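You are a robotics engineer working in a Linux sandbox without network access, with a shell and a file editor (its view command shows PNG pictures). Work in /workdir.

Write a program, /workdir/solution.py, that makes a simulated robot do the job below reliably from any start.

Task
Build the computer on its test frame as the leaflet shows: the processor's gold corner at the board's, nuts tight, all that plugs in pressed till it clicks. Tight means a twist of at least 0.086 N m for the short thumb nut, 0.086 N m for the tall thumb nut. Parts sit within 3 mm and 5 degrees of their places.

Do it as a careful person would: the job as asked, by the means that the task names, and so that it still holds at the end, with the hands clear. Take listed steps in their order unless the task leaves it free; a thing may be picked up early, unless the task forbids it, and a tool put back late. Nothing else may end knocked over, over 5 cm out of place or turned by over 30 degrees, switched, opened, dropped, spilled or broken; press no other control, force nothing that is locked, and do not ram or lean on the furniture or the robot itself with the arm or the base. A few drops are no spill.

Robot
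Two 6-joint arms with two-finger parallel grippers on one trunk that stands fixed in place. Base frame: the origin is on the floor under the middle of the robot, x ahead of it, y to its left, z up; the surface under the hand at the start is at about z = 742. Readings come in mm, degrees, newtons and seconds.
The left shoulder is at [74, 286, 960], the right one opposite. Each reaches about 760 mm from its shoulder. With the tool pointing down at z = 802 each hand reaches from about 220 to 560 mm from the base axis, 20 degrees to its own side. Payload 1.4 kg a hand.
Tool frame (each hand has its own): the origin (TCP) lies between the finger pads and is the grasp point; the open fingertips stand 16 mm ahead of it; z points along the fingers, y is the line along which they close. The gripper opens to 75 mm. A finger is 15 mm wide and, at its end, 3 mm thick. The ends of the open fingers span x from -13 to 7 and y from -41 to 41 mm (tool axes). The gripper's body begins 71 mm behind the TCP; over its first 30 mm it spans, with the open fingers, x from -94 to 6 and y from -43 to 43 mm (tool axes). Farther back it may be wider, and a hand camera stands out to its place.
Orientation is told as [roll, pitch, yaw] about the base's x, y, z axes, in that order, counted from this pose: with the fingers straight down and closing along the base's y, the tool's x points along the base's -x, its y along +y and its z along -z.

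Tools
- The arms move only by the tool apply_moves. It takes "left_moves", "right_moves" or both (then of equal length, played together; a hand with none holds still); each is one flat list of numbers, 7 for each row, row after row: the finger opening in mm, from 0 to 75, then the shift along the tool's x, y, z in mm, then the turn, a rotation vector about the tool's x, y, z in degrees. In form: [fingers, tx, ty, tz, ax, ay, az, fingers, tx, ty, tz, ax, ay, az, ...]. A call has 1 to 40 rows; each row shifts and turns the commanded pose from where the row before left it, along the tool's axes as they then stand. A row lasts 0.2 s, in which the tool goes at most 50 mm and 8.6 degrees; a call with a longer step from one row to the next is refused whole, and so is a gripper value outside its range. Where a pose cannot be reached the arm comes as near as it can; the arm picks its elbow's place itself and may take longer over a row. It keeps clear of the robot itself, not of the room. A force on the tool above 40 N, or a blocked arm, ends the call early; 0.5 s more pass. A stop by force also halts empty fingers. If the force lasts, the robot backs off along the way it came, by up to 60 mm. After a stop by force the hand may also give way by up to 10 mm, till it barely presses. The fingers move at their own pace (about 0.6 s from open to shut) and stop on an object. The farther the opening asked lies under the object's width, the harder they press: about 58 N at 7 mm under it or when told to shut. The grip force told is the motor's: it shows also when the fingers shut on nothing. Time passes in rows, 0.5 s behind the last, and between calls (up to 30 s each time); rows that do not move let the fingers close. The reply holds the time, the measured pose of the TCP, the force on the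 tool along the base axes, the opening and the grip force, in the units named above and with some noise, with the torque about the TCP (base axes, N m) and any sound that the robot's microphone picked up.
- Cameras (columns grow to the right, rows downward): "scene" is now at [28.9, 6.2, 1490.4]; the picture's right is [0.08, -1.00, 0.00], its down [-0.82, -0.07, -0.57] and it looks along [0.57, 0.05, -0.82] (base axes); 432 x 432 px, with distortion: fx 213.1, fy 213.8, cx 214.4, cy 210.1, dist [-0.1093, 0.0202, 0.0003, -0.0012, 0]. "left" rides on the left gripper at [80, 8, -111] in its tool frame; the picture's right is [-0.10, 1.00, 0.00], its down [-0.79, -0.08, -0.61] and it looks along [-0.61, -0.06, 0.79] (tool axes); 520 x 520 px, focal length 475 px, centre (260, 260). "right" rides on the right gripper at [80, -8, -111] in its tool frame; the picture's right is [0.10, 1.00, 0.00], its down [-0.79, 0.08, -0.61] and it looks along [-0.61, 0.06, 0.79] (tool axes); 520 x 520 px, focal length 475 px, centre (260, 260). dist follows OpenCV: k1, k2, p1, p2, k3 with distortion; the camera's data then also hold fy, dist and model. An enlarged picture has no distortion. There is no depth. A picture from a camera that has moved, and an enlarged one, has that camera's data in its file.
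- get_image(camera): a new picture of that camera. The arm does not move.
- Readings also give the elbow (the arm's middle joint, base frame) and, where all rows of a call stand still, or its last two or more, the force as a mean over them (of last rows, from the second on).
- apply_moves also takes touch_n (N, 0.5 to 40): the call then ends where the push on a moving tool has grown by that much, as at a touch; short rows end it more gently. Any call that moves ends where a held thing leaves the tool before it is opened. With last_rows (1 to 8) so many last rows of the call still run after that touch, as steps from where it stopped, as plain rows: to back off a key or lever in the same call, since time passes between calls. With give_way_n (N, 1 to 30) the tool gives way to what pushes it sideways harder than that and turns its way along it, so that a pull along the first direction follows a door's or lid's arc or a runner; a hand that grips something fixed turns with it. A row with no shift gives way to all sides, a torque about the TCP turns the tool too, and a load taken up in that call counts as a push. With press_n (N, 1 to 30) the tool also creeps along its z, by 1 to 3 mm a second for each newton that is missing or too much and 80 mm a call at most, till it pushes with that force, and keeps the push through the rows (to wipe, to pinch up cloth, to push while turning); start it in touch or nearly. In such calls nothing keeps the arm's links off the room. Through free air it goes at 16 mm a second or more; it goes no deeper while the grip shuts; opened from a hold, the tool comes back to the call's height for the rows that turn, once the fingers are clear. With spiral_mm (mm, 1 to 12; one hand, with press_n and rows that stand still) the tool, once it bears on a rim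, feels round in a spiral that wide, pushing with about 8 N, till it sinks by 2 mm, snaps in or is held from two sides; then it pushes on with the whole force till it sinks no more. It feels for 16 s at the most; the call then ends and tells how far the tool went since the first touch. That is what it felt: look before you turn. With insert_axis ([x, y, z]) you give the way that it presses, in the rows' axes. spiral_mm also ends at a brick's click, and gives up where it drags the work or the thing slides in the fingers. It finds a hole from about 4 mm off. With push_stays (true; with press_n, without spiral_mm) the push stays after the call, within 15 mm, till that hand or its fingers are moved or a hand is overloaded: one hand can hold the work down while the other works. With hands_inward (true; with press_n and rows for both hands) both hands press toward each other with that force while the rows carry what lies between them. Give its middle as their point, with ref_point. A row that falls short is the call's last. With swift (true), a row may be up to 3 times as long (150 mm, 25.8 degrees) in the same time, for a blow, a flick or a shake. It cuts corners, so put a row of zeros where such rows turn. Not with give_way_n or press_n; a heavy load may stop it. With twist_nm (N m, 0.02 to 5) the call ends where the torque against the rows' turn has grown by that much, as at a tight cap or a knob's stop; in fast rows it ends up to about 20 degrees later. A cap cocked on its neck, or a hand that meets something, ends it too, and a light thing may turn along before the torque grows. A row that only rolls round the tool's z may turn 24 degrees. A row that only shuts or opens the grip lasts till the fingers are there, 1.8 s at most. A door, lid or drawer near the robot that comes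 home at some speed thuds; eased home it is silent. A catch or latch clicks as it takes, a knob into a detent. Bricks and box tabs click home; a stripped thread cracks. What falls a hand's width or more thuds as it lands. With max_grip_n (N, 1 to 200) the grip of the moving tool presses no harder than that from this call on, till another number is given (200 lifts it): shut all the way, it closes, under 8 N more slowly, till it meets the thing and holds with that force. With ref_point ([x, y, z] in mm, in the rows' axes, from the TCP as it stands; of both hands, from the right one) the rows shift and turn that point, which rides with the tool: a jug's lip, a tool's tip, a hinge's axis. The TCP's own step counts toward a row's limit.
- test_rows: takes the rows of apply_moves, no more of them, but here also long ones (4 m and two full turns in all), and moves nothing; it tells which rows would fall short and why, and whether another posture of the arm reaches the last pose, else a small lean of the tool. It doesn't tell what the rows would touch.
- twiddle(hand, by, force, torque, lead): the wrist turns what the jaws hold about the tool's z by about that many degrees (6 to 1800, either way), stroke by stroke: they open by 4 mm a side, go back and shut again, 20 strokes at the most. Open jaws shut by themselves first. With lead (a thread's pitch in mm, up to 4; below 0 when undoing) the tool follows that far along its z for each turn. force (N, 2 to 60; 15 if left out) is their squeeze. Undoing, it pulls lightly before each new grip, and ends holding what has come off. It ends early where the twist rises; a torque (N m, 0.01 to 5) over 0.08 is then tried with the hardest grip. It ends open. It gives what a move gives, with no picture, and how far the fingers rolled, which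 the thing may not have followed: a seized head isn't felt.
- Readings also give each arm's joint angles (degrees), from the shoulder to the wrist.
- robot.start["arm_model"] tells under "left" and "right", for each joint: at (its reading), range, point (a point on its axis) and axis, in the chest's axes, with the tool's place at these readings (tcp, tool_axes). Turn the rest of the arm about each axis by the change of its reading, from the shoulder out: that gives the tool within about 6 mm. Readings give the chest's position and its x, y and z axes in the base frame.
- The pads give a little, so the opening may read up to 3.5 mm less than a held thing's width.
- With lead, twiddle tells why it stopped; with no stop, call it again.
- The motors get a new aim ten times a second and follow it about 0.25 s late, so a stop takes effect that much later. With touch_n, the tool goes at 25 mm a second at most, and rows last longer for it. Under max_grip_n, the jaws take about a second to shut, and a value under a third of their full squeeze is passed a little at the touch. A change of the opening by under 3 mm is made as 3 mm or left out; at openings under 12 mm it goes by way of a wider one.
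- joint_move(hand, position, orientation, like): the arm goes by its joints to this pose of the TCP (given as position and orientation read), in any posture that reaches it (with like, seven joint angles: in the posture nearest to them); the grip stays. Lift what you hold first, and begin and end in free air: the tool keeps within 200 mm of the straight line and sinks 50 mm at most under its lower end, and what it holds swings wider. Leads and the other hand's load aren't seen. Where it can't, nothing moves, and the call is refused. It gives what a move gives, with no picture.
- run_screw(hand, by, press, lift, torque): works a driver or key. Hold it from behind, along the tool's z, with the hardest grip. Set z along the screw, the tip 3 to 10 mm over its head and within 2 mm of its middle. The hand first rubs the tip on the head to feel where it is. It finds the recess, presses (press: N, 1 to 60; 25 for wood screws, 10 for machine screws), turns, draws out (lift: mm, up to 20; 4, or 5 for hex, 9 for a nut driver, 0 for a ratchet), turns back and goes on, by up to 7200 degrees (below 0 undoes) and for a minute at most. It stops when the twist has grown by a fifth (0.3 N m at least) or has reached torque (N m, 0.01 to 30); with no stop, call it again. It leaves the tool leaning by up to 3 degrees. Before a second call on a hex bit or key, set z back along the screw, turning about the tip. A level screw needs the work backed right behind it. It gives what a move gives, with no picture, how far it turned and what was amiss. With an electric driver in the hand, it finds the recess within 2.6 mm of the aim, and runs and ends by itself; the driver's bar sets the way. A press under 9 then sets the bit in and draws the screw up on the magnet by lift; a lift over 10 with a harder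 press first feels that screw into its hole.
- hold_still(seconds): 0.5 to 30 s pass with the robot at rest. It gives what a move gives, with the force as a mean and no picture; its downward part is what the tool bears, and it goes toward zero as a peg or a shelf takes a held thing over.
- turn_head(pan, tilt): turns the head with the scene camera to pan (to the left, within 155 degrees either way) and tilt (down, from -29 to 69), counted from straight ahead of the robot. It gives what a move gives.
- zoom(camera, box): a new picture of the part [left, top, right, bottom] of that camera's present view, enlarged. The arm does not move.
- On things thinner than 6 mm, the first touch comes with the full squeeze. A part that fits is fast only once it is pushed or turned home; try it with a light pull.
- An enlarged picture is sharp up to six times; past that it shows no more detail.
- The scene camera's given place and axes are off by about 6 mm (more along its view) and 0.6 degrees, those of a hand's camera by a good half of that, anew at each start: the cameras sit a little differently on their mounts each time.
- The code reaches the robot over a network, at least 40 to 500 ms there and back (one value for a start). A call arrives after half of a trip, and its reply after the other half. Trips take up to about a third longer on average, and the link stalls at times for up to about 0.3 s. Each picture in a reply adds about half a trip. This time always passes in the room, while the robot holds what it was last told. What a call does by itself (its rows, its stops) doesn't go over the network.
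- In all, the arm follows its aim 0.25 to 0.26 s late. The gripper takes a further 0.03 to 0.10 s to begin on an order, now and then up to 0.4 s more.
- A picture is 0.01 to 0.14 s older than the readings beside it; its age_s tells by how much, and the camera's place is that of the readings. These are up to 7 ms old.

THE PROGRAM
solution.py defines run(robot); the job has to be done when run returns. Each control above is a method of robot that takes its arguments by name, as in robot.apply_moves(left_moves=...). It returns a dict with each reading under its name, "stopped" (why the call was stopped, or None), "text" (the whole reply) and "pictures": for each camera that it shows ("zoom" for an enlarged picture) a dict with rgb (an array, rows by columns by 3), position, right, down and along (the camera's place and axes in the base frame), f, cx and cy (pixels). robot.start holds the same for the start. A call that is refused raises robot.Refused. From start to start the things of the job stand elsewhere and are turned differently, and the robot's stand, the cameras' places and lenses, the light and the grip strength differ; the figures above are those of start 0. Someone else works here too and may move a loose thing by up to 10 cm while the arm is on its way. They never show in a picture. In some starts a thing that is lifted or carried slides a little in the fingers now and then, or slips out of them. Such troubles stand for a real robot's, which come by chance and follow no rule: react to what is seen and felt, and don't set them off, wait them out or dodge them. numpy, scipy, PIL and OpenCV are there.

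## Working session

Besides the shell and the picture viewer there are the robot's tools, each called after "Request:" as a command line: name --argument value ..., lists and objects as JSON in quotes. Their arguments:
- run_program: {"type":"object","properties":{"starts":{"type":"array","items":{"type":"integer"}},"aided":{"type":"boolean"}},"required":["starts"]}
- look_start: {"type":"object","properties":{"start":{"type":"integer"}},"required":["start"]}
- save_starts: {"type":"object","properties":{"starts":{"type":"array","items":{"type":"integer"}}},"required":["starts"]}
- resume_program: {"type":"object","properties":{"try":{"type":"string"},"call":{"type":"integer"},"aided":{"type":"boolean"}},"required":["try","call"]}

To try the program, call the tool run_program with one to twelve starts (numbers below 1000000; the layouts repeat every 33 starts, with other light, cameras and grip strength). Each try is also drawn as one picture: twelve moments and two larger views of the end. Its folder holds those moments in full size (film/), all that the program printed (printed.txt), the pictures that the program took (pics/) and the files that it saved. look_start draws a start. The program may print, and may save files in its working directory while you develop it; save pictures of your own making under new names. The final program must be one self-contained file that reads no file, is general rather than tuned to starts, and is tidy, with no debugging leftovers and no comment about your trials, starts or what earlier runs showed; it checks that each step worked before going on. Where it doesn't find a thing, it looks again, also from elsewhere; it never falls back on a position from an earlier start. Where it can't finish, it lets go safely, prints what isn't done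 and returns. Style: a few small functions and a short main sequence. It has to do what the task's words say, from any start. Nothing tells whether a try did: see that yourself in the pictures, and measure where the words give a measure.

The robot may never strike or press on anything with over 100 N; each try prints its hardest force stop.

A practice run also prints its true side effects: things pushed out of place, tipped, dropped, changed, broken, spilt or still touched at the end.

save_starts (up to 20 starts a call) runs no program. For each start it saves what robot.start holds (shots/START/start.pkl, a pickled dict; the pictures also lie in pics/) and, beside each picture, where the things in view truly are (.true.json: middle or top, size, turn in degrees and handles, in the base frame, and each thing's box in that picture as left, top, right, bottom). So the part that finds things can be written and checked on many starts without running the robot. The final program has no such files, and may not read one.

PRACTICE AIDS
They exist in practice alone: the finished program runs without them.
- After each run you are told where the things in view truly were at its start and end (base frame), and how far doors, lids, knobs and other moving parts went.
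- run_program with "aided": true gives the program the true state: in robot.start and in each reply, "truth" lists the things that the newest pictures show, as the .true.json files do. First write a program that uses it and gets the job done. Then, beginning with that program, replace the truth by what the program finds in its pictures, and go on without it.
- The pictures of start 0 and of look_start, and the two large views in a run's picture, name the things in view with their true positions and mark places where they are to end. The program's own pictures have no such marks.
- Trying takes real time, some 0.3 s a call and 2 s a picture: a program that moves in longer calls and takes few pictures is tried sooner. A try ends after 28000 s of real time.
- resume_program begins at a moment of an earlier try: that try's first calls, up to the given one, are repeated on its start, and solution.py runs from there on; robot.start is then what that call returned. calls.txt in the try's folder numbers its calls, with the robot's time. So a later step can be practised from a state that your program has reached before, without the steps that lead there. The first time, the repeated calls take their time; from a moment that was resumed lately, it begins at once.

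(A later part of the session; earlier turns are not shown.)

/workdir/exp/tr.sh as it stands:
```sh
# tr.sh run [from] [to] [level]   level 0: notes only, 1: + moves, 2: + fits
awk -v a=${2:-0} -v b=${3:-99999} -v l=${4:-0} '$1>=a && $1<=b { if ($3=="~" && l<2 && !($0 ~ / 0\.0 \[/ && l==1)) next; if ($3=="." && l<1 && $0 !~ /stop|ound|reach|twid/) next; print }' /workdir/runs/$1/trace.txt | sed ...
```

```bash
cd /workdir && cat src/80_skills.py src/90_main.py
```

```text
# ---------------------------------------------------------------- looking closely

def outlooks(arm, points, heights, distances, pitches):
    """Tool poses in which the arm's camera faces some points: the poses, their costs, the camera's offsets and the lines of sight."""
    targets = [shift(*-apply(shift(80, 0, -111) @ turn(y=-27), distance * Z)) for distance in distances]
    poses = np.array([shift(*points.mean(0)) @ turn(z=yaw) @ turn(x=sway) @ turn(y=pitch) @ OVER @ target
                      for yaw in range(0, 360, 15) for sway in (-30, 0, 30) for pitch in pitches for target in targets])
    cost = reach_cost(arm, shift(z=-20) @ poses, heights, [75])
    cost += np.random.default_rng(arm.bench.attempt).random(len(cost)) * min(arm.bench.attempt, 3)
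    poses, cost = poses[np.isfinite(cost)], cost[np.isfinite(cost)]
    eyes = (poses @ arm.camera.local)[:, :3, 3]
    lines, blocked = heights.sight(points, eyes)
    return poses, cost + 4 * blocked, eyes - points.mean(0), lines


def viewpoints(bench, arms, point, count, distance):
    """One of the arms and tool poses from which its camera sees a point, from well different sides."""
    heights, found = bench.heights(*bench.arms), []
    for arm in arms:
        poses, cost, eyes, _ = outlooks(arm, (point + 4 * Z)[None], heights, (distance, distance + 65), (-40, -20, 0, 20))
        if len(poses):
            cost, total, chosen = cost + norm(eyes, axis=1) / 60 + 3 * (.7 - unit(eyes)[:, 2]).clip(0), 0, []
            for _ in range(count):
                total, chosen = total + cost.min(), chosen + [poses[cost.argmin()]]
                cost = cost + 12 * (unit(eyes) @ unit(eyes[cost.argmin()]) - .4).clip(0)
            found.append((total, arm, chosen))
    return min(found, key=lambda f: f[0], default=(0, None, []))[1:]


def look_from(arm, pose):
    arm.opening = 75
    arm.travel(pose)
    return arm.bench.look(arm)


def calibrate(bench, arms):
    """Has each of these hands look at the frame and at its tray, to learn anew where it truly is."""
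    for arm in arms:
        arm.other().park()
        arm.forget()
        arm.misses, tray = 0, bench.trays[bench.arms.index(arm)]
        for thing, count in ((bench.frame, 2), (tray, 1)):
            for pose in viewpoints(bench, [arm], apply(thing.pose(), thing.solids[0].points.mean(0)), count, 380)[1]:
                look_from(arm, pose)


def post_watcher(bench, part, pose):
    """Sends the free hand to where it sees a held part at this pose from the side. Gives the arms that can then see it."""
    arm, other, tool, points = part.holder(), part.holder().other(), pose @ inv(part.local), apply(pose, part.kind.dots)
    points = points[np.argsort(points[:, 2])[np.linspace(0, len(points) // 2, 10).astype(int)]]
    poses, cost, eyes, lines = outlooks(other, points, bench.heights(part, *bench.arms), (300, 380, 465), (-45, -30, -15, 0))
    hidden = np.any([distance_to(solids, apply(inv(at), lines)) < 2 for solids, at in gripper(tool, arm.gap)], (0, 3))
    cost += (4 * hidden.mean(1) + norm(eyes, axis=1) / 200 - 1.5 * (unit(eyes) @ tool[:3, 1]) ** 2
             + 3 * (unit(eyes) @ unit((tool @ arm.camera.local)[:3, 3] - points.mean(0))) ** 2)
    order = np.argsort(cost)
    for k in order[apart((arm.shoulder, tool), (other.shoulder, poses[order])) > 200][:40]:
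        way = np.array([other.pose_at(joints) for joints in other.route(poses[k])[::-3]])
        if apart((arm.shoulder, tool), (other.shoulder, way)).min() > 200 and clearance(tool[None], 75, way, 75, 7).min() > 45:
            note('  watcher', cost[k], eyes[k])
            look_from(other, poses[k])
            return other, arm
    note('  watcher', 99., 0)
    return arm,


def inspect(bench, part):
    """Looks at a stray part from two sides and finds anew how it lies, there or nearby. Tells whether it is found."""
    for _ in range(3):
        middle, size, wide, close = part.middle(), part.kind.size, [], []
        arm, poses = viewpoints(bench, bench.arms, middle, 2, max(190, 1.65 * size + 60))
        for pose in poses:
            arm.other().park()
            wide.append(look_from(arm, pose))
            close.append(bench.picture(arm, middle + (size / 2 + 18) * np.r_[np.eye(3), -np.eye(3)]))
        if close and spot(bench, part, close, middle, 18 + size / 6):
            part.turn_round(close, 0)
            if False not in bench.world.observe(part, close[-1]):
                part.stray = False
                return True
        if not (wide and spot(bench, part, wide, middle, 115)):
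            break
    return False


def find(bench, part):
    """Makes sure where a stray part is: about where it was, else wherever the head or a hand sees it."""
    last, (x, y, z) = part.middle(), bench.table.place()
    if part.solids and bench.attempt % 3 < 2 and inspect(bench, part):
        return
    part.solids = None
    survey(bench)
    if part.solids and inspect(bench, part):
        return
    for point in sorted(grid(x + 60, x + MAT_DEPTH, y - MAT_WIDTH + 70, y, 170, z), key=lambda point: norm(point - last)):
        arm, poses = viewpoints(bench, bench.arms, point, 1, 330)
        for pose in poses:
            arm.other().park()
            part.solids = None
            if spot(bench, part, [look_from(arm, pose)], point, 115) and inspect(bench, part):
                return
    part.solids = None
    raise Trouble(f'the {part.name} is not in sight')


# ---------------------------------------------------------------- taking parts, passing them on and setting them down

def close_on(bench, part, hold):
    """Shuts the fingers on a part, which from then on moves with the hand."""
    arm = hold.arm
    arm.grip(0)
    if not max(hold.width - 4.5, 1) < arm.gap < hold.width + 1.5:
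        part.stray = not part.holder()
        raise Trouble(f'the fingers missed the {part.name}')
    part.hand_to(arm)
    part.loosen((.3, 2, .3, 3, 1, 3), arm.pose(), arm.place())
    bench.world.impose(part, arm, arm.pose() @ inv(hold.tool), (50, .15, 50, .4, 50, .4), arm.pose() @ shift(z=8))
    arm.load = part


def take(bench, part, hold):
    """Picks a part up."""
    arm = hold.arm

    def grasp(height):
        tool = part.pose() @ hold.tool
        return shift(*height * (Z - tool[2, 1] * tool[:3, 1])) @ tool

    arm.other().park()
    arm.opening = opening_for(hold.width)
    tips = np.concatenate(hand_dots(arm.opening)[:2])
    out = way_out(apply(grasp(0), tips))
    above = 3 - bench.heights(bench.chest, *bench.arms).headroom(np.array([grasp(0), out @ grasp(0)]), tips, 6).min().clip(max=0)
    arm.travel(out @ grasp(above + 25))
    bench.look(arm)
    view = bench.picture(arm, apply(part.pose(), part.kind.points))
    if False in bench.world.observe(part, view) or part.turn_round([view]):
        part.stray = True
        raise Trouble(f'the {part.name} is not as it was')
    arm.glide(out @ grasp(above))
    bench.examine([arm], part)
    arm.reach(out @ grasp(above), 2.5)
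    arm.glide(grasp(above), grasp(-.7))
    bench.examine([arm], part)
    arm.reach(grasp(-.7), 1.5, 1)
    if step_to(grasp(0), arm.pose())[2] > 3:
        part.stray = True
        raise Trouble(f'the fingers do not get down beside the {part.name}')
    arm.reach(grasp(-.7), 1.5, 2)
    if bench.heights(part, bench.chest, *bench.arms).headroom(grasp(0)[None], tips, 0)[0] < 2:
        arm.land([arm.pose()], 1.5, arm.tip())
    note('  grasp off', step_to(grasp(0), arm.pose()))
    close_on(bench, part, hold)
    arm.lift(45)


def pass_on(bench, part, hold, meeting):
    """Passes a part from the hand that holds it to the other."""
    giver, taker = part.holder(), hold.arm
    taker.park()
    giver.travel(meeting @ inv(part.local))
    bench.examine([giver], part)
    taker.opening = opening_for(hold.width)
    taker.travel(part.pose() @ hold.tool @ shift(z=-100))
    try:
        for back in (45, 22, 0):
            taker.glide(part.pose() @ hold.tool @ shift(z=-back))
            if not bench.examine([taker, giver], part) and back == 45:
                part.stray = True
                raise Trouble(f'the {part.name} is not seen in the hand')
        taker.reach(part.pose() @ hold.tool, 1.5)
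        note('  pass off', step_to(part.pose() @ hold.tool, taker.pose()))
        close_on(bench, part, hold)
    finally:
        free = giver if taker.load else taker
        free.release()
        free.glide(free.pose() @ shift(z=-100))
        free.park()


def fetch(bench, part, way):
    if not part.holder():
        take(bench, part, way.holds[0])
    if way.meeting is not None:
        pass_on(bench, part, way.holds[1], way.meeting)


def let_go(bench, part, parent):
    """Opens the hand without a push on the part, which stays on the parent, and draws the hand up."""
    arm = part.holder()
    part.hand_to(parent)
    part.loosen((.7, .7, .7, 1.5, 1.5, 1.5))
    arm.load = None
    arm.push(arm.pose(), -Z, part.place())
    arm.release()
    arm.lift(50)


def set_down(bench, part, pose):
    arm, sunk = part.holder(), -bench.heights(part, bench.chest, *bench.arms).headroom(pose[None], part.kind.feet, -2)[0]
    arm.other().park()
    arm.travel(shift(z=25 + max(sunk, 0)) @ pose @ inv(part.local))
    bench.look(arm)
    bench.examine([arm], part)
    arm.glide(shift(z=6) @ pose @ inv(part.local))
    arm.land([shift(z=-1) @ pose @ inv(part.local)], 2, part.middle())
    part.stray = True
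    let_go(bench, part, None)


def put_aside(bench, part, kept_free=()):
    """Takes a part to a free place, not under any of these poses of the frame."""
    note('aside', part.name)
    if part.stray:
        find(bench, part)
    part.level()
    way = Planner(bench, part).to_rest(kept_free)
    fetch(bench, part, way)
    set_down(bench, part, way.goal)


def shove(bench, part):
    """Pushes or drags a part with shut fingertips to a freer place."""
    arm, pose, move, force, end = shove_for(bench, part)
    tool, arm.opening = inv(part.pose()) @ pose, 40
    arm.other().park()
    arm.travel(shift(z=45) @ pose)
    bench.look(arm)
    bench.examine([arm], part)
    arm.grip(0)
    start, part.stray = part.pose() @ tool, True
    arm.reach(shift(z=part.middle()[2] - apply(start, TIP * Z)[2] + 20) @ start, 2)
    arm.land([start], force, arm.tip())
    for share in np.linspace(0, 1, int(norm(move) / 15) + 2)[1:]:
        goal = shift(*share * move) @ start
        if not arm.push(goal, (1 + force / 2) * unit(move) - force * Z, arm.tip()) or norm(step_to(arm.pose(), goal)[:2]) > 25:
            break
    part.put(None, about(part.place(), share * step_to(part.pose(), end)) @ part.pose(), (3,) * 6, stray=True)
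    arm.push(arm.pose(), 0 * Z, arm.tip())
    arm.lift(45)
    arm.release()


def make_room(bench, part):
    """Takes away the loose neighbour that most keeps the hands from a part or, if that does not help, shoves the part."""
    def cost(other):
        planner = Planner(bench, part, without=other)
        return planner.least(planner.start)

    if part.holder():
        return put_aside(bench, part)
    near = [other for other in bench.parts if other.solids and not other.fitted and 0 < norm(other.middle() - part.middle()) < 250]
    other = min(near, key=lambda other: cost(other) + other.kind.weight / 4, default=None)
    if cost(other) < cost(None) - .3 and bench.attempt % 3 < 2:
        return put_aside(bench, other, [shift(*part.place())])
    shove(bench, part)


def bring(bench, part, parent, seat):
    """Gets a part into a hand that can take it to its seat. Gives the seat, turned as suits that hand."""
    for fair in (10, 15, 25, 50):
        if part.stray:
            find(bench, part)
        part.level()
        goal = parent.pose() @ seat
        way = Planner(bench, part, goal).to_seat(fair)
        if not np.isfinite(way.cost):
            make_room(bench, part)
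            continue
        note('way', [(h.arm.side, h.width, h.tool[:3, 3], round(180 - tilt_of(part.pose() @ h.tool))) for h in way.holds], way.cost, way.goal[:3, 3])
        fetch(bench, part, way)
        if norm(way.goal[:3, 3] - goal[:3, 3]) < 1:
            return seat @ inv(goal) @ way.goal
        set_down(bench, part, way.goal)
    raise Trouble(f'the {part.name} does not come to hand')


# ---------------------------------------------------------------- drawing the frame within reach

def draw_frame(bench, move):
    """Draws the frame over the mat with both hands, pulling the harder the more it lags."""
    frame, pair = bench.frame, handles(bench, move)
    note('handles', move, [(h.width, h.tool[:3, 3], round(180 - tilt_of(h.tool))) for h in pair])
    bench.arms[1].park()
    for arm, tool, width in pair:
        arm.opening = opening_for(width + 2)
        for go, height in ((arm.travel, 45), (arm.glide, 20)):
            go(shift(z=height) @ frame.pose() @ tool)
            bench.look(arm)
        arm.reach(frame.pose() @ tool, 2)
    for arm in bench.arms:
        arm.grip(0)
    if not all(width - 4.5 < arm.gap < width + 2 for arm, _, width in pair):
        raise Trouble('the fingers missed the frame')
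    starts, before, pulls = [arm.pose() for arm in bench.arms], np.array([arm.tip() for arm in bench.arms]), [6 * unit(move)] * 2
    for share in np.r_[np.linspace(0, 1, int(norm(move) / 20) + 2)[1:], 1, 1]:
        aims = [arm.joints_at(shift(*share * move) @ start) + arm.bias + lead(arm.side, arm.joints, pull, arm.tip())
                for arm, start, pull in zip(bench.arms, starts, pulls)]
        bench.play({arm: np.linspace(arm.aim, aim, 5)[1:] for arm, aim in zip(bench.arms, aims)})
        after = np.array([arm.tip() for arm in bench.arms])
        lags = (before + share * move - after) * [1, 1, 0]
        pulls = (pulls + .05 * lags).clip(-13, 13)
        if share == 1 and norm(lags, axis=1).max() < 5:
            break
    note('  lag', *lags, *pulls)
    angle = np.degrees(np.arcsin(np.cross(unit(before[1] - before[0]), unit(after[1] - after[0]))[2]))
    frame.local = about(before.mean(0), np.r_[(after - before).mean(0)[:2], 0, 0, 0, angle]) @ frame.local
    frame.loosen((3, 3, .2, .05, .05, 1.5))
    for arm in bench.arms:
        arm.push(arm.pose(), 0 * Z, arm.tip())
        arm.release()
    for arm in bench.arms:
        arm.lift(60)
        bench.look(arm)


def bring_frame_near(bench):
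    """Clears the frame's way and draws it nearer, as long as that helps."""
    for _ in range(3):
        move = best_move(bench)
        if not move.any() or bench.attempt > 3:
            return
        for part in bench.parts:
            if part.holder() or part.solids and not part.parent and swept(bench, part, move[None])[0]:
                put_aside(bench, part, [shift(*share * move) @ bench.frame.pose() for share in (.25, .5, .75, 1)])
        draw_frame(bench, move)


# ---------------------------------------------------------------- the job

TRIES = 8


def mount(bench, part, parent, seat):
    """One step of the leaflet."""
    if not part.fitted:
        fit_part(bench, part, parent, seat)
    part.settle(parent, seat, (.5, .5, .2, .05, .05, .25))
    if part.kind in NUTS:
        tighten(bench, part, parent, seat)


def recover(bench):
    """After some trouble, gets both hands clear, with what they still hold, and looks over the table."""
    for arm in bench.arms:
        if not arm.load:
            arm.release()
    for arm in bench.arms:
        if arm.place()[2] < 900 or arm.adrift:
            arm.lift(40)
    if bench.attempt % 3 == 0 or not any(arm.load for arm in bench.arms):
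        survey(bench)
    calibrate(bench, [arm for arm in bench.arms if not arm.load and (arm.misses or bench.attempt % 3 == 0)])
    for arm in bench.arms:
        if arm.load and arm.load.stray:
            arm.load.stray = False
            put_aside(bench, arm.load)


def persist(action, bench, *arguments):
    """Does something, and tries again after any trouble."""
    for bench.attempt in range(TRIES):
        try:
            if bench.attempt:
                recover(bench)
            return action(bench, *arguments)
        except Exception as trouble:
            note('TROUBLE', trouble if isinstance(trouble, Trouble) else traceback.format_exc()[-600:].replace('\n', ' '))
            if bench.attempt == TRIES - 1:
                raise


def stand_down(bench):
    """Sets down what a hand still holds and takes both hands away."""
    for arm in bench.arms:
        if arm.load:
            put_aside(bench, arm.load)
    for arm in bench.arms:
        arm.park()


def run(robot):
    bench, steps = Bench(robot), list(STEPS)
    try:
        bench.face_table()
        persist(survey, bench)
        persist(calibrate, bench, bench.arms)
        persist(bring_frame_near, bench)
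        while steps:
            kind, on_board, seat = steps[0]
            part = next(part for part in bench.parts if part.kind is kind and not part.fitted)
            persist(mount, bench, part, bench.board if on_board else bench.frame, seat)
            steps.pop(0)
    except Exception as trouble:
        print(f'Stopped: {trouble}. Not fitted:', ', '.join(kind.name for kind, _, _ in steps))
            recover(bench)
        persist(stand_down, bench)
```

```bash
cd /workdir && W=170 bash exp/tr.sh 029_start3 29 120 1 | head -120
```

```text
29 t81 CYCLE 0 [-6.3 0 71.3] 0.0 0.17 0.24
30 t89  r n16 p[473.6 -389.6 855.1] F[-3.9 1.6 -0.2] g25.8
33 t91  r n2 p[474.1 -391 836.8] F[1.9 -0.4 1.5] g25.8
35 t92  r n3 p[474 -392.3 821] F[-5.6 1.2 0.9] g25.8
37 t94  r n1 p[472.2 -389.3 815.4] F[-2.7 -0.2 0.5] g25.8
38 t94  r n1 p[473.8 -392 819.6] F[6.7 -0.6 -1.4] g25.8
39 t95  r n1 p[474.1 -389.6 818.9] F[-8.6 0.4 -0.6] g25.8
39 t95 grasp off [0 0.8 -0.4 -0.3 0.1 0]
40 t96  r n1 p[474.3 -390.6 817.5] F[-4.9 0.8 0.5] g13.9
41 t98  r n4 p[475.2 -390.7 860.4] F[-1.6 -0.5 -3.8] g13.9
42 t98 inhand [0.7 0.1 -2.1 0 0.2 0.1]
43 t100  r n6 p[475.8 -389.6 862.1] F[2.6 0.3 -2.5] g13.9
45 t100 off [-2.9 0.5 44.9 -0.1 0.5 0.3]
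46 t102  r n2 p[477 -390.8 850.6] F[0.3 -0.5 -0.8] g13.9
47 t102 off [-1.3 2.1 33.8 0.3 0 0]
48 t103  r n1 p[473.1 -389.8 843.9] F[-6.4 1.1 -0.6] g13.9
49 t105  r n6 p[473.7 -389.9 833.1] F[6.2 -0.6 -0.3] g13.9
49 t105 pecked [-1.6 -1.7 16.1 -0.3 0.7 0.1] [0 0]
50 t105 off [-4.3 -0.1 17.2 -0.2 1 0.1]
51 t106  r n2 p[473.6 -389.3 854.8] F[0.7 0.4 -3.2] g13.9
52 t107  r n1 p[475 -394.9 847.8] F[10.5 -1 -1.1] g13.9
53 t107 off [0.9 2.5 30.5 0.4 -0.1 0.2]
54 t108  r n1 p[472.7 -396 842.4] F[-2.5 0.7 -1] g13.9
55 t110  r n6 p[472.3 -393.9 834.2] F[8.8 -2 -0.1] g13.9
55 t110 pecked [0.8 -1.2 17.4 -0.2 -0.1 -0] [2.1 0]
56 t110 off [1.6 -1.1 16.9 -0.3 0.1 -0.1]
57 t112  r n4 p[472.8 -395.3 828.3] F[5.5 -1.3 7.9] g13.9
57 t112 pressed 5 [1.3 -2.4 -5.4] [5.5 -1.3 7.9]
58 t112 off [3.3 -0.3 11.3 0.1 0 -0.2]
59 t114  r n7 p[473.8 -393.1 833] F[1.5 -1.6 1.1] g13.9
59 t114 pecked [2.7 0.7 16.3 0.1 -0.5 -0.1] [0.3 0.4]
60 t114 off [3.5 2.2 16.5 -0.3 -0.3 -0.4]
61 t115  r n2 p[473.2 -392.3 851.3] F[3.3 -0.5 -3.9] g13.9
62 t116  r n1 p[472.6 -389.3 849.1] F[4.1 -1.1 -1] g13.9
63 t116 off [-0.2 -0.5 32.2 0 0.1 -0.3]
64 t117  r n1 p[470.4 -386.8 843.7] F[1.5 -1.5 2] g13.9
65 t119  r n6 p[470.7 -384.3 832.3] F[9.7 -1.1 -0.5] g13.9
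65 t119 pecked [-4.4 -2 15.6 -0.4 0.8 0.2] [-1.2 -1.1]
66 t119 off [-3.7 -2.1 15.3 -0.6 1.1 0.1]
67 t120  r n2 p[470.8 -383.8 853] F[-0.3 0.7 -3.2] g13.9
68 t121  r n1 p[473.5 -387.5 849.2] F[1.2 -1.4 -0.7] g13.9
69 t121 off [1.8 0.1 32 0.4 -0.3 -0.1]
70 t122  r n1 p[473.6 -384.7 844.3] F[-4.5 1.1 -0.9] g13.9
71 t124  r n6 p[471.4 -383 831] F[-8.6 1.5 -1] g13.9
71 t124 pecked [-2.3 -2.9 14.4 -0.8 0.4 -0] [0.9 0.4]
72 t124 off [-1.4 -3.4 14.5 -1 0.7 -0.1]
73 t126  r n6 p[473.2 -383.5 831.1] F[-6.3 -0.1 -1.4] g13.9
73 t126 pecked [0.1 -1.7 14.6 -1 0 0.1] [0.8 1.8]
74 t126 off [0.9 -2.2 14.5 -1.1 0.2 0]
75 t128  r n4 p[474.7 -383.3 826.6] F[3.7 -1.5 7] g13.9
75 t128 pressed 5 [2 -0.8 -4.4] [3.7 -1.5 7]
76 t128 off [2.2 -1 9.6 -0.8 0.4 0.1]
77 t129  r n2 p[474.9 -379.9 842.5] F[5.5 -1.2 -3.5] g13.9
78 t129 off [2.6 -3.2 25.1 -0.7 -0.2 -0.4]
79 t130  r n1 p[479.6 -377.9 845.5] F[10.2 -0.5 -2.2] g13.9
80 t132  r n6 p[478.1 -377.3 832.3] F[-3.8 0.2 -0.8] g13.9
80 t132 pecked [0.4 0.1 15.8 -0.6 0 -0.3] [0.5 1.8]
81 t132 off [-0.5 1.3 15.6 -0.7 0.2 -0.2]
82 t134  r n4 p[479.1 -376.7 826.2] F[-3.4 1.1 6.2] g13.9
82 t134 pressed 5 [1.2 -0.4 -5.9] [-3.4 1.1 6.2]
83 t134 off [-0.2 2.4 9.7 -0.5 0.4 -0.1]
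84 t136  r n7 p[476.9 -375.9 834.5] F[-3 -0.8 0.6] g13.9
84 t136 pecked [0.4 0.4 17.9 -0.3 -0.1 -0.2] [0.4 1.6]
85 t136 off [1 -0.3 18.2 -0.3 0 -0.1]
86 t138  r n4 p[477 -375.7 825.6] F[-3.5 1 8] g13.9
86 t138 pressed 5 [0.8 -2.3 -9.1] [-3.5 1 8]
87 t138 off [3.4 -0.1 8.3 0.1 0 -0.3]
88 t140  r n7 p[477.9 -368.9 837.5] F[-0.3 0.5 1.3] g13.9
88 t140 pecked [-0.3 0.5 21 -0.1 -0.2 -0.2] [-1.6 0.7]
89 t140 off [2.8 2.2 21.1 0.1 0.1 -0.7]
89 t140 ins the graphics card did not go into its seat
90 t142  r n4 p[478.5 -369.7 838.1] F[-3.7 1 -1.2] g13.9
91 t143  r n1 p[478.6 -369.7 838.1] F[0 0.8 0.5] g26.2
92 t144  r n4 p[477.3 -369.8 888.7] F[-3.5 -0.4 -1.7] g26.2
92 t144 CYCLE 1 [-6.3 0 65.3] 0.0 1.17 0.31
93 t147  r n6 p[480 -368.5 884.6] F[-9.5 2.2 -0.9] g26.2
95 t147 TROUBLE the graphics card is not as it was
96 t149  l n1 p[149.4 519.2 996.3] F[0.3 -0.9 -1.4] g75.1
97 t149  r n1 p[483.2 -369.8 883.7] F[-0.5 0.7 1] g26.2
98 t150  r n3 p[482.8 -369.4 924.1] F[2.9 1 0.7] g26.2
99 t156  r n21 p[150.3 -523.2 1003.1] F[0.6 -1.4 2] g26.2
112 t165  r n26 p[440.9 -230.1 892.1] F[1.1 0.7 0.6] g75.1
115 t172  r n28 p[376.9 -401.5 936.5] F[2.1 0.3 -1] g75.1
117 t172 CYCLE 2 [-6.3 15 64.7] 60.0 inf 0.4
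118 t182  r n33 p[439.2 -416.5 823.6] F[-4.7 0 3.9] g25.2 stops so far: 1, the hardest at 48 N stopped in row 26 (right hand): the force on the tool passed its limit at 4
118 t182 TROUBLE stopped in row 26 (right hand): the force on the tool passed its limit at 48 N (the readings are from after the stop); the commanded pose is now the meas
119 t183  l n1 p[149.4 519.2 996.4] F[0.2 0.4 0.1] g75.1 stops so far: 1, the hardest at 48 N
120 t184  r n1 p[442.3 -416.1 822.8] F[-14.1 -1.1 4.1] g25.2 stops so far: 1, the hardest at 48 N
```

```bash
cd /workdir && python exp/build.py exp/r3.py && cat src/85_fit.py src/70_find.py src/65_bench.py
```

```text
# ---------------------------------------------------------------- fitting parts

def offset(part, parent, seat):
    """How far a part is beside its seat, and how far the points of its underside are above their places there."""
    pose = inv(parent.pose()) @ part.pose()
    return (pose - seat)[:2, 3], (apply(pose, part.kind.sole) - apply(seat, part.kind.sole))[:, 2]


def sits(part, parent, seat):
    """Whether a part that does not plug in has gone down over its posts or into its socket; a nut, as far as its thread."""
    beside, above = offset(part, parent, seat)
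    if part.kind in NUTS:
        return norm(beside) < 2.5 and above.max() < part.kind.entry - max(.5, norm(beside) - .3)
    return norm(beside) < 2.5 and above.max() < min(part.kind.entry - 1, 3)


def press(bench, part, parent, seat):
    """Presses a held part down; one that plugs in, harder and harder until it clicks or goes astray."""
    arm, clicks, start = part.holder(), bench.clicks, part.place()
    goal = shift(z=-offset(part, parent, seat)[1].mean()) @ arm.pose()
    for force in range(6, 32, 5) if part.kind.clicks else [5]:
        able = arm.push(goal, -force * Z, start)
        note('  pressed', force, part.place() - start, arm.force)
        if bench.clicks > clicks or not able or norm((part.place() - start)[:2]) > 3 + force / 10 + part.kind.entry / 5:
            break
    if part.kind.clicks and bench.clicks <= clicks:
        arm.push(arm.pose(), -Z, start)
        part.unsettle()


def insert(bench, part, parent, seat):
    """Dips a held part into its seat until it goes in, and presses it home. Gives the arms that watch."""
    arm, entry, clicks, grasp = part.holder(), part.kind.entry, bench.clicks, part.local
    aside, rim, astray = np.zeros(2), 0, False

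    def tool(height):
        return parent.pose() @ shift(*aside, entry + height) @ seat @ inv(part.local)

    def watch():
        seen = bench.clicks > clicks or bench.examine(watchers, part, parent, seat)
        note('  off', step_to(seat, inv(parent.pose()) @ part.pose()))
        return seen

    def home():
        return bench.clicks > clicks if part.kind.clicks else sits(part, parent, seat)

    arm.other().park()
    arm.travel(tool(20))
    bench.look(arm)
    watchers = post_watcher(bench, part, tool(4) @ part.local)
    if not watch() and len(watchers) > 1:
        part.stray = True
        raise Trouble(f'the {part.name} is not seen in the hand')
    for attempt in range(9):
        if norm(turn_of(inv(grasp) @ part.local)) > 15:
            raise Trouble(f'the {part.name} has turned in the fingers')
        if astray:
            arm.lift(14 + max(entry - offset(part, parent, seat)[1].min(), 0))
        if astray or attempt % 3 == 0:
            arm.glide(tool(5 + rim))
            watch()
            arm.reach(tool(3 + rim), 2.5)
        arm.land([tool(3 + rim)] * 2 + [tool(-1.5)], 3, part.place())
        note('  pecked', step_to(seat, inv(parent.pose()) @ part.pose()), aside)
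        part.loosen((.2, .1, .3, .2, .7, .2), arm.pose(), arm.place())
        parent.loosen((.2, .2, 0, 0, 0, .05))
        watch()
        beside, above = offset(part, parent, seat)
        rim, astray = np.clip(above.mean() - entry, 0, 6), norm(beside) > (4 if above.min() < entry - 1 else 7)
        if not home() and part.kind not in NUTS and norm(beside) < 3.5 and above.mean() < entry + (.7 + attempt if norm(beside) < 1.3 else -1.5):
            press(bench, part, parent, seat)
            watch()
            beside, above = offset(part, parent, seat)
            astray = norm(beside) > 4
            if part.kind.clicks and not home() and not astray and above.max() < entry - 2 and off_centre(arm.pose(), part.pose()) > 25:
                let_go(bench, part, parent)
                raise Trouble(f'the {part.name} has to be pressed nearer to its middle')
        if home():
            return watchers
        spiral = apply(turn(z=137.5 * (attempt + 9 * bench.attempt)), (.3 + .1 * attempt) * X)[:2]
        aside = (aside - .45 * beside.clip(-4, 4) + spiral).clip(-2.5, 2.5)
    raise Trouble(f'the {part.name} did not go into its seat')


def fit_part(bench, part, parent, seat):
    """Puts a part on its seat and makes sure that it is there."""
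    if part.stray:
        find(bench, part)
    if part.kind.clicks or part.holder() or not sits(part, parent, seat):
        seat = bring(bench, part, parent, seat)
        watchers = insert(bench, part, parent, seat)
        part.fitted, clicks = part.kind.clicks, bench.clicks
        let_go(bench, part, parent)
        if part.kind.clicks:
            part.fitted = bench.clicks >= clicks
        else:
            views = bench.examine(watchers, part, parent, seat)
            note('  seated', step_to(seat, part.local))
            part.fitted = bool(views) and sits(part, parent, seat) and not part.turn_round(views)
        if not part.fitted:
            part.stray = True
            raise Trouble(f'the {part.name} does not sit')
    part.fitted = True


def strokes_for(bench, part, pose):
    """An arm, its opening and its tool's poses, against the nut's seat, through the best stroke that turns the nut clockwise."""
    heights, head, found = bench.heights(part, *bench.arms), shift(z=part.kind.points[:, 2].max() - 2.5), []
    for arm, pitch, opening in itertools.product(bench.arms, (-14, 0, -25, -32), (30, 24)):
        tools = np.array([head @ turn(z=-a) @ turn(y=pitch) @ OVER @ shift(z=4 - TIP) for a in np.arange(0, 360, 7.2)])
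        cost = reach_cost(arm, pose @ tools, heights, [opening]) + abs(pitch + 14) / 50 + (30 - opening) / 10
        for count, first in itertools.product(range(7, 32, 2), range(len(tools))):
            chosen = (first + np.arange(count)) % len(tools)
            found.append((cost[chosen].max() + 60 / count, arm, opening, tools[chosen]))
    cost, *best = min(found, key=lambda f: f[0])
    note('  tighten', cost, best[0].side, best[1], len(best[2]), 180 - tilt_of(best[2][0]))
    if not np.isfinite(cost):
        raise Trouble(f'no hand can turn the {part.name}')
    return best


def stroke(part, arm, opening, poses, test):
    """Turns a nut through one stroke and goes back. With test, tells whether it resisted a twist above the one asked for."""
    def turn_through(way, **options):
        return arm.follow(arm.led(way) + lead(arm.side, way, -2 * Z, part.place()), **options)

    arm.reach(poses[0], 2)
    arm.grip(0, 45)
    if not 12 < arm.gap < 18:
        part.fitted, part.stray = False, True
        raise Trouble(f'the fingers missed the {part.name}')
    way = arm.joints_at(poses)
    resisted = test and bool(turn_through(way[1:4], expected='torque grew', twist_nm=.1)['stopped'])
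    way = way[:9:2] if resisted else way[::2]
    turn_through(way[1 + test:], swift=True)
    note('  stroke', test, resisted, step_to(arm.pose_at(way[-1]), arm.pose()), arm.gap)
    arm.opening = opening
    arm.move(way[::-1], [arm.aim], swift=True, max_grip_n=200)
    return resisted


def tighten(bench, part, parent, seat):
    """Turns a nut down on its post until it is so tight that the fingers slip on it and it twice resists the test."""
    arm, opening, tools = strokes_for(bench, part, parent.pose() @ seat)
    arm.other().park()
    arm.opening, resisted = opening, 0
    for go, height in ((arm.travel, 30), (arm.glide, 16)):
        go(shift(z=height) @ parent.pose() @ seat @ tools[0])
        bench.look(arm)
    for count, turned in enumerate(np.arange(0, 6000, 7.2 * (len(tools) - 1))):
        if count % 4 == 3:
            bench.look(arm)
        resisted = resisted + 1 if stroke(part, arm, opening, parent.pose() @ seat @ tools, bool(turned > 1700)) else 0
        if resisted == 2:
            return arm.lift(40)
    part.fitted, part.stray = False, True
    raise Trouble(f'the {part.name} does not get tight')


# ---------------------------------------------------------------- finding the things

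def survey(bench):
    """With the arms aside, finds the mat, the trays, the frame and every part whose place is not known."""
    for arm in bench.arms:
        arm.park()
    view = bench.overview()
    if not bench.table.solids:
        bench.table.solids, bench.table.local = TABLE, find_mat(view)
    x, y = bench.table.place()[:2]
    for thing, solids, turns, places in (
            (bench.trays[0], LEFT_TRAY, range(-110, -69, 4), grid(x + 130, x + 450, y - 280, y, 8, 748)),
            (bench.trays[1], RIGHT_TRAY, range(-110, -69, 4), grid(x + 80, x + 380, y - 760, y - 460, 8, 748)),
            (bench.frame, FRAME, range(0, 360, 6), grid(x + 80, x + 400, y - 580, y - 240, 12, 749.6))):
        if not (thing.solids and any(bench.world.observe(thing, view))):
            place_anew(bench, view, thing, solids, np.array([shift(*p) @ turn(z=a) for p in places for a in turns]))
    bench.table.local = find_mat(view)
    for least, part in itertools.product((.25, .12), bench.parts):
        if not part.solids:
            spot(bench, part, [view], least=least)


def place_anew(bench, view, thing, solids, poses):
    """Searches a view for a tray or the frame, with the parts on it."""
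    riders = [part for part in bench.parts if part.rides_on(thing)]
    whole = solids + sum((placed(inv(thing.pose()) @ part.pose(), part.kind.solids) for part in riders), [])
    merit, pose = seek([Evidence(view, bench.world.bodies([thing, *riders]))], Looks(whole), poses, (9, 9, 3, .2, .2, 3), lambda _: [0], tries=3)
    if merit < .05:
        raise Trouble(f'the {thing.name} is not in sight')
    for part in riders:
        part.solids = part.kind.solids
    thing.solids = solids
    thing.settle(None, shift(*view.on_level(view.project(pose[:3, 3])[0], poses[0, 2, 3])) @ turn(z=yaw_of(pose)), (4, 4, .3, .05, .05, 1))
    bench.world.observe(thing, view)


@functools.cache
def looks_of(kind):
    return Looks(kind.solids, len(kind.turns))


def scatter(kind, places, heights, leans):
    """Poses in which a part may have come to rest at these places, as on a level top or leaning by about one of the leans."""
    random, count = np.random.default_rng(0), len(places)
    lean = random.normal(size=(count, 3)) * random.choice(leans, (count, 1))
    turns = Rotation.from_rotvec(lean, degrees=True) * Rotation.from_rotvec(random.uniform(0, 360, (count, 1)) * Z, degrees=True)
    poses = np.array([UP, *kind.rests, *kind.rests[1:2]])[random.integers(len(kind.rests[1:2] + kind.rests) + 1, size=count)]
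    poses[:, :3, :3] = turns.as_matrix() @ poses[:, :3, :3]
    poses[:, :3, 3] = places - poses[:, :3, :3] @ kind.middle
    for half, margin in zip(np.array_split(poses, 2), (-4, 0)):
        half[:, 2, 3] -= heights.headroom(half, kind.feet, margin)
    return poses


def spot(bench, part, views, near=None, within=0, least=.12):
    """Searches the views for a part, on the whole table or near a point. Tells whether it is found."""
    kind, looks, (x, y, _) = part.kind, looks_of(part.kind), bench.table.place()
    evidence = [Evidence(view, bench.world.bodies([part])) for view in views]
    heights = bench.heights(part, bench.chest, *bench.arms)

    def unlikely(poses):
        sunk, afloat = (sign * heights.headroom(poses, kind.feet, 4 * sign) for sign in (-1, 1))
        level = (poses[:, 2, :3] @ kind.ups.T).max(1)
        beyond = (abs((poses @ np.r_[kind.middle, 1])[:, :2] - (x + MAT_DEPTH / 2, y - MAT_WIDTH / 2)) - (MAT_DEPTH / 2, MAT_WIDTH / 2)).max(1)
        return ((np.maximum(sunk, afloat) - 2).clip(0) / 10) ** 2 + .12 * (1 - level.clip(0) ** 12) + (beyond - 14).clip(0) / 40

    places = grid(x - 10, x + MAT_DEPTH + 5, y - MAT_WIDTH, y + 18, 2) if near is None else near + grid(-within, within, -within, within, 2)
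    places[:, 2] = heights.at(places, -4)
    places = places[places[:, 2] < TABLE_TOP + 30] if near is None else places
    odds = sum(e.suggests(looks, places + min(kind.size / 5, 25) * Z) for e in evidence) ** 2 + 1e-6
    places = np.random.default_rng(0).choice(places, 30000, p=odds / odds.sum())
    poses = scatter(kind, places, heights, (0, 0, 0, 10) if near is None else (0, 8, 20, 40))
    merit, pose = seek(evidence, looks, poses, (*[kind.size / 25 + 1] * 3, 9, 9, 9), unlikely, [part.pose()] * bool(part.solids))
    if merit > least:
        part.put(views[-1].camera, inv(views[-1].pose) @ pose, (1.5, 1.5, 1.5, 3, 3, 3), stray=True)
        part.hand_to(None)
    return merit > least


# ---------------------------------------------------------------- the bench: the robot and all that it knows

class Part(Thing):
    """One part of the computer. It has no shape in the world while it is not known where it is."""

    def __init__(self, world, kind):
        super().__init__(world, kind.name, None)
        self.kind, self.stray, self.fitted = kind, True, False

    def holder(self):
        return self.parent if isinstance(self.parent, Hand) else None

    def put(self, parent, local, doubt, stray=False):
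        self.settle(parent, local, doubt)
        self.solids, self.stray = self.kind.solids, stray

    def unsettle(self):
        super().unsettle()
        if not self.holder() and self.kind is not BOARD:
            self.loosen((2, 2, 1.5, 4, 4, 4))

    def middle(self):
        return apply(self.pose(), self.kind.middle)

    def turn_round(self, views, margin=.22):
        """Corrects the part's pose if its colours show that it is the other way round. Tells whether they do."""
        scene, pose = self.world.bodies([self]), self.pose()
        for twin in self.kind.twins:
            votes = sum((favour(view, scene, self.solids, pose, pose @ twin) for view in views), [])
            note('  twin', len(votes), sum(votes) / (len(votes) + 45))
            if sum(votes) / (len(votes) + 45) > margin:
                self.local, margin = inv(self.base()) @ pose @ twin, sum(votes) / (len(votes) + 45)
        return not np.allclose(pose, self.pose())

    def level(self):
        """Turns a round part that lies about its own axis, so that its y is level."""
        up = self.pose()[2, :3]
        if len(self.kind.turns) > 4 and abs(up[2]) < .9:
            self.local = self.local @ turn(z=np.degrees(np.arctan2(up[1], up[0])))


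class Bench:
    def __init__(self, robot):
        self.robot, self.world, self.clicks, self.attempt = robot, World(), 0, 0
        self.arms = [Arm(self, side) for side in SIDE]
        self.head, self.table, self.frame, *self.trays = (
            Thing(self.world, name, None) for name in ('head', 'table', 'frame', 'left tray', 'right tray'))
        self.chest, self.parts = Thing(self.world, 'chest', CHEST), []
        for tray, homes in zip(self.trays, (LEFT_HOMES, RIGHT_HOMES)):
            for kind, home in homes:
                self.parts.append(Part(self.world, kind))
                self.parts[-1].settle(tray, home, (1, 1, .3, .1, .1, .5) if kind in (BOARD, PROCESSOR) else (.7, 1, .4, .7, 2.5, 1))
                self.parts[-1].stray = False
        self.parts += [Part(self.world, kind) for kind in STRAYS]
        self.board = self.parts[0]
        self.lenses = {name: {**picture, 'size': len(picture['rgb'])} for name, picture in robot.start['pictures'].items()}

    def call(self, name, **arguments):
        reply = getattr(self.robot, name)(**arguments)
        for arm in self.arms if 'left_position' in reply else ():
            arm.read(reply)
        words = re.findall(r'\w+', reply.get('text', ''))
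        self.clicks += ('snap' in words) - ('pop' in words)
        return reply

    def play(self, aims, expected=None, **options):
        """Leads one arm or both through their aims. Raises Trouble if the robot stops early or falls short, unless that is expected."""
        count = max(map(len, aims.values()))
        aims = {arm: list(way) + [way[-1]] * (count - len(way)) for arm, way in aims.items()}
        for first in range(0, count, 40):
            rows = {arm.side + '_moves': arm.rows(way[first:first + 40]) for arm, way in aims.items()}
            reply = self.call('apply_moves', **rows, **options)
            short = re.search(r'out of reach.*?row (\d+)', reply['text'])
            for arm, way in aims.items():
                arm.aim = way[first:first + (int(short[1]) if short else 40)][-1]
                arm.adrift |= bool(short or reply['stopped'])
                if reply['stopped']:
                    arm.aim, arm.bias, arm.vague = arm.joints, np.zeros(6), 9.
                    arm.adrift = 'now the measured one' not in reply['text']
            self.check_loads()
            if short or reply['stopped']:
                if expected and re.search(expected, reply['text']):
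                    break
                raise Trouble(reply['stopped'] or 'a pose was out of reach')
        return reply

    def check_loads(self):
        """Raises Trouble if a part has slipped out of a hand, and then takes it to lie right below."""
        for arm in self.arms:
            if arm.load and arm.gap < .8:
                part, arm.load = arm.load, None
                fall = self.heights(part, self.chest, *self.arms).headroom(part.pose()[None], part.kind.feet, -2)[0]
                part.put(None, shift(z=-fall) @ part.pose(), (3,) * 6, stray=True)
                raise Trouble(f'the {part.name} has slipped out of the hand')

    def heights(self, *without):
        return Heights(self.world.bodies(without))

    def face_table(self):
        self.call('turn_head', pan=0, tilt=60)
        self.head.settle(None, self.picture().told, (5, 5, 8, .6, .6, .6))

    def picture(self, arm=None, points=None):
        """A view of a hand's camera (the head's if none), enlarged round these points if there are any."""
        name, camera = (arm.side, arm.camera) if arm else ('scene', self.head)
        if points is None:
            view = View(self.call('get_image', camera=name)['pictures'][name], camera)
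        else:
            view = View(self.call('zoom', camera=name, box=self.box_round(name, camera, points))['pictures']['zoom'], camera)
        if arm:
            arm.take(view.told @ inv(MOUNT[name]))
        view.pose = camera.pose()
        return view

    def pixels_of(self, name, camera, points):
        lens, local = self.lenses[name], apply(inv(camera.pose()), points)
        flat, (k1, k2, *_) = local[:, :2] / np.maximum(local[:, 2:], 1), lens.get('dist', (0, 0))
        square = (flat ** 2).sum(1, keepdims=True)
        return [lens['cx'], lens['cy']] + lens['f'] * flat * (1 + k1 * square + k2 * square ** 2), lens['size']

    def box_round(self, name, camera, points):
        pixels, size = self.pixels_of(name, camera, points)
        pixels = pixels.clip(0, size)
        least = size / 2 * max(self.lenses[name]['f'] / norm(points.mean(0) - camera.place()) / 6.5, .18)
        half = min(max(np.ptp(pixels, axis=0).max() / 2 + size / 25, least), size / 2)
        centre = np.clip((pixels.min(0) + pixels.max(0)) / 2, half, size - half)
        return [float(v) for v in np.r_[centre - half, centre + half]]

    def look(self, arm):
        """Learns from the large things in a hand camera's view where the camera is, and where they are. Gives the view."""
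        view, hands = self.picture(arm), [body for hand in self.arms for body in hand.bodies()]
        found = [self.world.observe(thing, view)[0] for thing in (self.frame, self.board, *self.trays) if thing.solids
                 and not isinstance(thing.parent, Arm) and len(outline(view, thing.bodies(), hands)[0]) > 150]
        arm.misses = 0 if any(found) else arm.misses + (False in found)
        if arm.misses == 2:
            raise Trouble(f'the {arm.side} hand has lost its bearings')
        if not arm.load and arm.gap > 14 and arm.checks < 6:
            arm.checks += any(self.world.observe(arm, view))
        return view

    def examine(self, arms, part, parent=None, seat=None):
        """Fits a part to an enlarged picture from each arm, after the parent if that has a seat for it. Gives the views that show the part."""
        points = apply(part.pose(), part.kind.points)
        if parent:
            points = np.r_[points, apply(parent.pose() @ seat, grid(-25, 26, -25, 26, 50))]
        views = [self.picture(arm, points) for arm in arms]
        for arm, view in zip(arms, views):
            if parent and False in self.world.observe(parent, view, whole=self.frame, least=LEAST):
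                arm.unsettle()
        return list(itertools.compress(views, self.world.observe(part, *views)))

    def overview(self):
        """A sharp view of the whole table from the head."""
        (low, high), pictures = np.sort(self.pixels_of('scene', self.head, grid(165, 790, -580, 600, 20, TABLE_TOP))[0], 0)[[0, -1]], []
        size = self.lenses['scene']['size']
        side = max(size / 6, (high[1] - low[1]) / 2 + 4)
        for left in np.linspace(low[0], high[0] - side, int((high[0] - low[0]) / (side - 8)) + 1).clip(0, size - side):
            for top in (low[1], high[1] - side):
                box = [float(v) for v in (left, top, left + side, top + side)]
                pictures.append(self.call('zoom', camera='scene', box=box)['pictures']['zoom'])
        return mosaic(pictures, self.head)
```

```bash
cd /workdir && cat exp/fk.sh; (W=900 bash exp/fk.sh 6 8 2>&1 | tail -30)
```

```text
# fk.sh starts... : dry runs on two cores
export OMP_NUM_THREADS=1 OPENBLAS_NUM_THREADS=1; cd /workdir
printf '%s\n' "$@" | xargs -P2 -I{} sh -c 'timeout 1500 python exp/t_fake.py {} > /tmp/fk{}.txt 2>&1'
for s in "$@"; do tail -n 4 /tmp/fk$s.txt | cut -c1-${W:-1100} | grep .; done
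6 H[-62.  42.]|0 l10=3|1 l15=8 l45=4 T3 (20s)|2 l1r86=8 T2|3 r10=4|4 l17r112=10|5 l5=1|6 l25=2|7 r0=1|8 r5=1|9 r5=1|10 l35=4 T3|11 l7r118=5 T2|12 r0=1|13 r0=1|14 r25=2|15 r20=1|16 r20=1|17 r35=2|18 r20=2|19 r35=3 sim 1523 cpu 111
8 H[-26. -54.]|0 l10=4|1 l35=4 T3|2 l1r91=8 T2|3 l10=4|4 l52=9 r5=2 (33s)|5 l5=1|6 l25=2|7 r5=1|8 r10=1|9 r0=1|10 l10r110=5 T3|11 l4r86=5 T2|12 r0=1|13 r5=1|14 r30=2|15 r35=2|16 r30=2|17 l55=12 l0r95=6 (20s)|18 r35=2|19 r40=4 sim 1603 cpu 143
```

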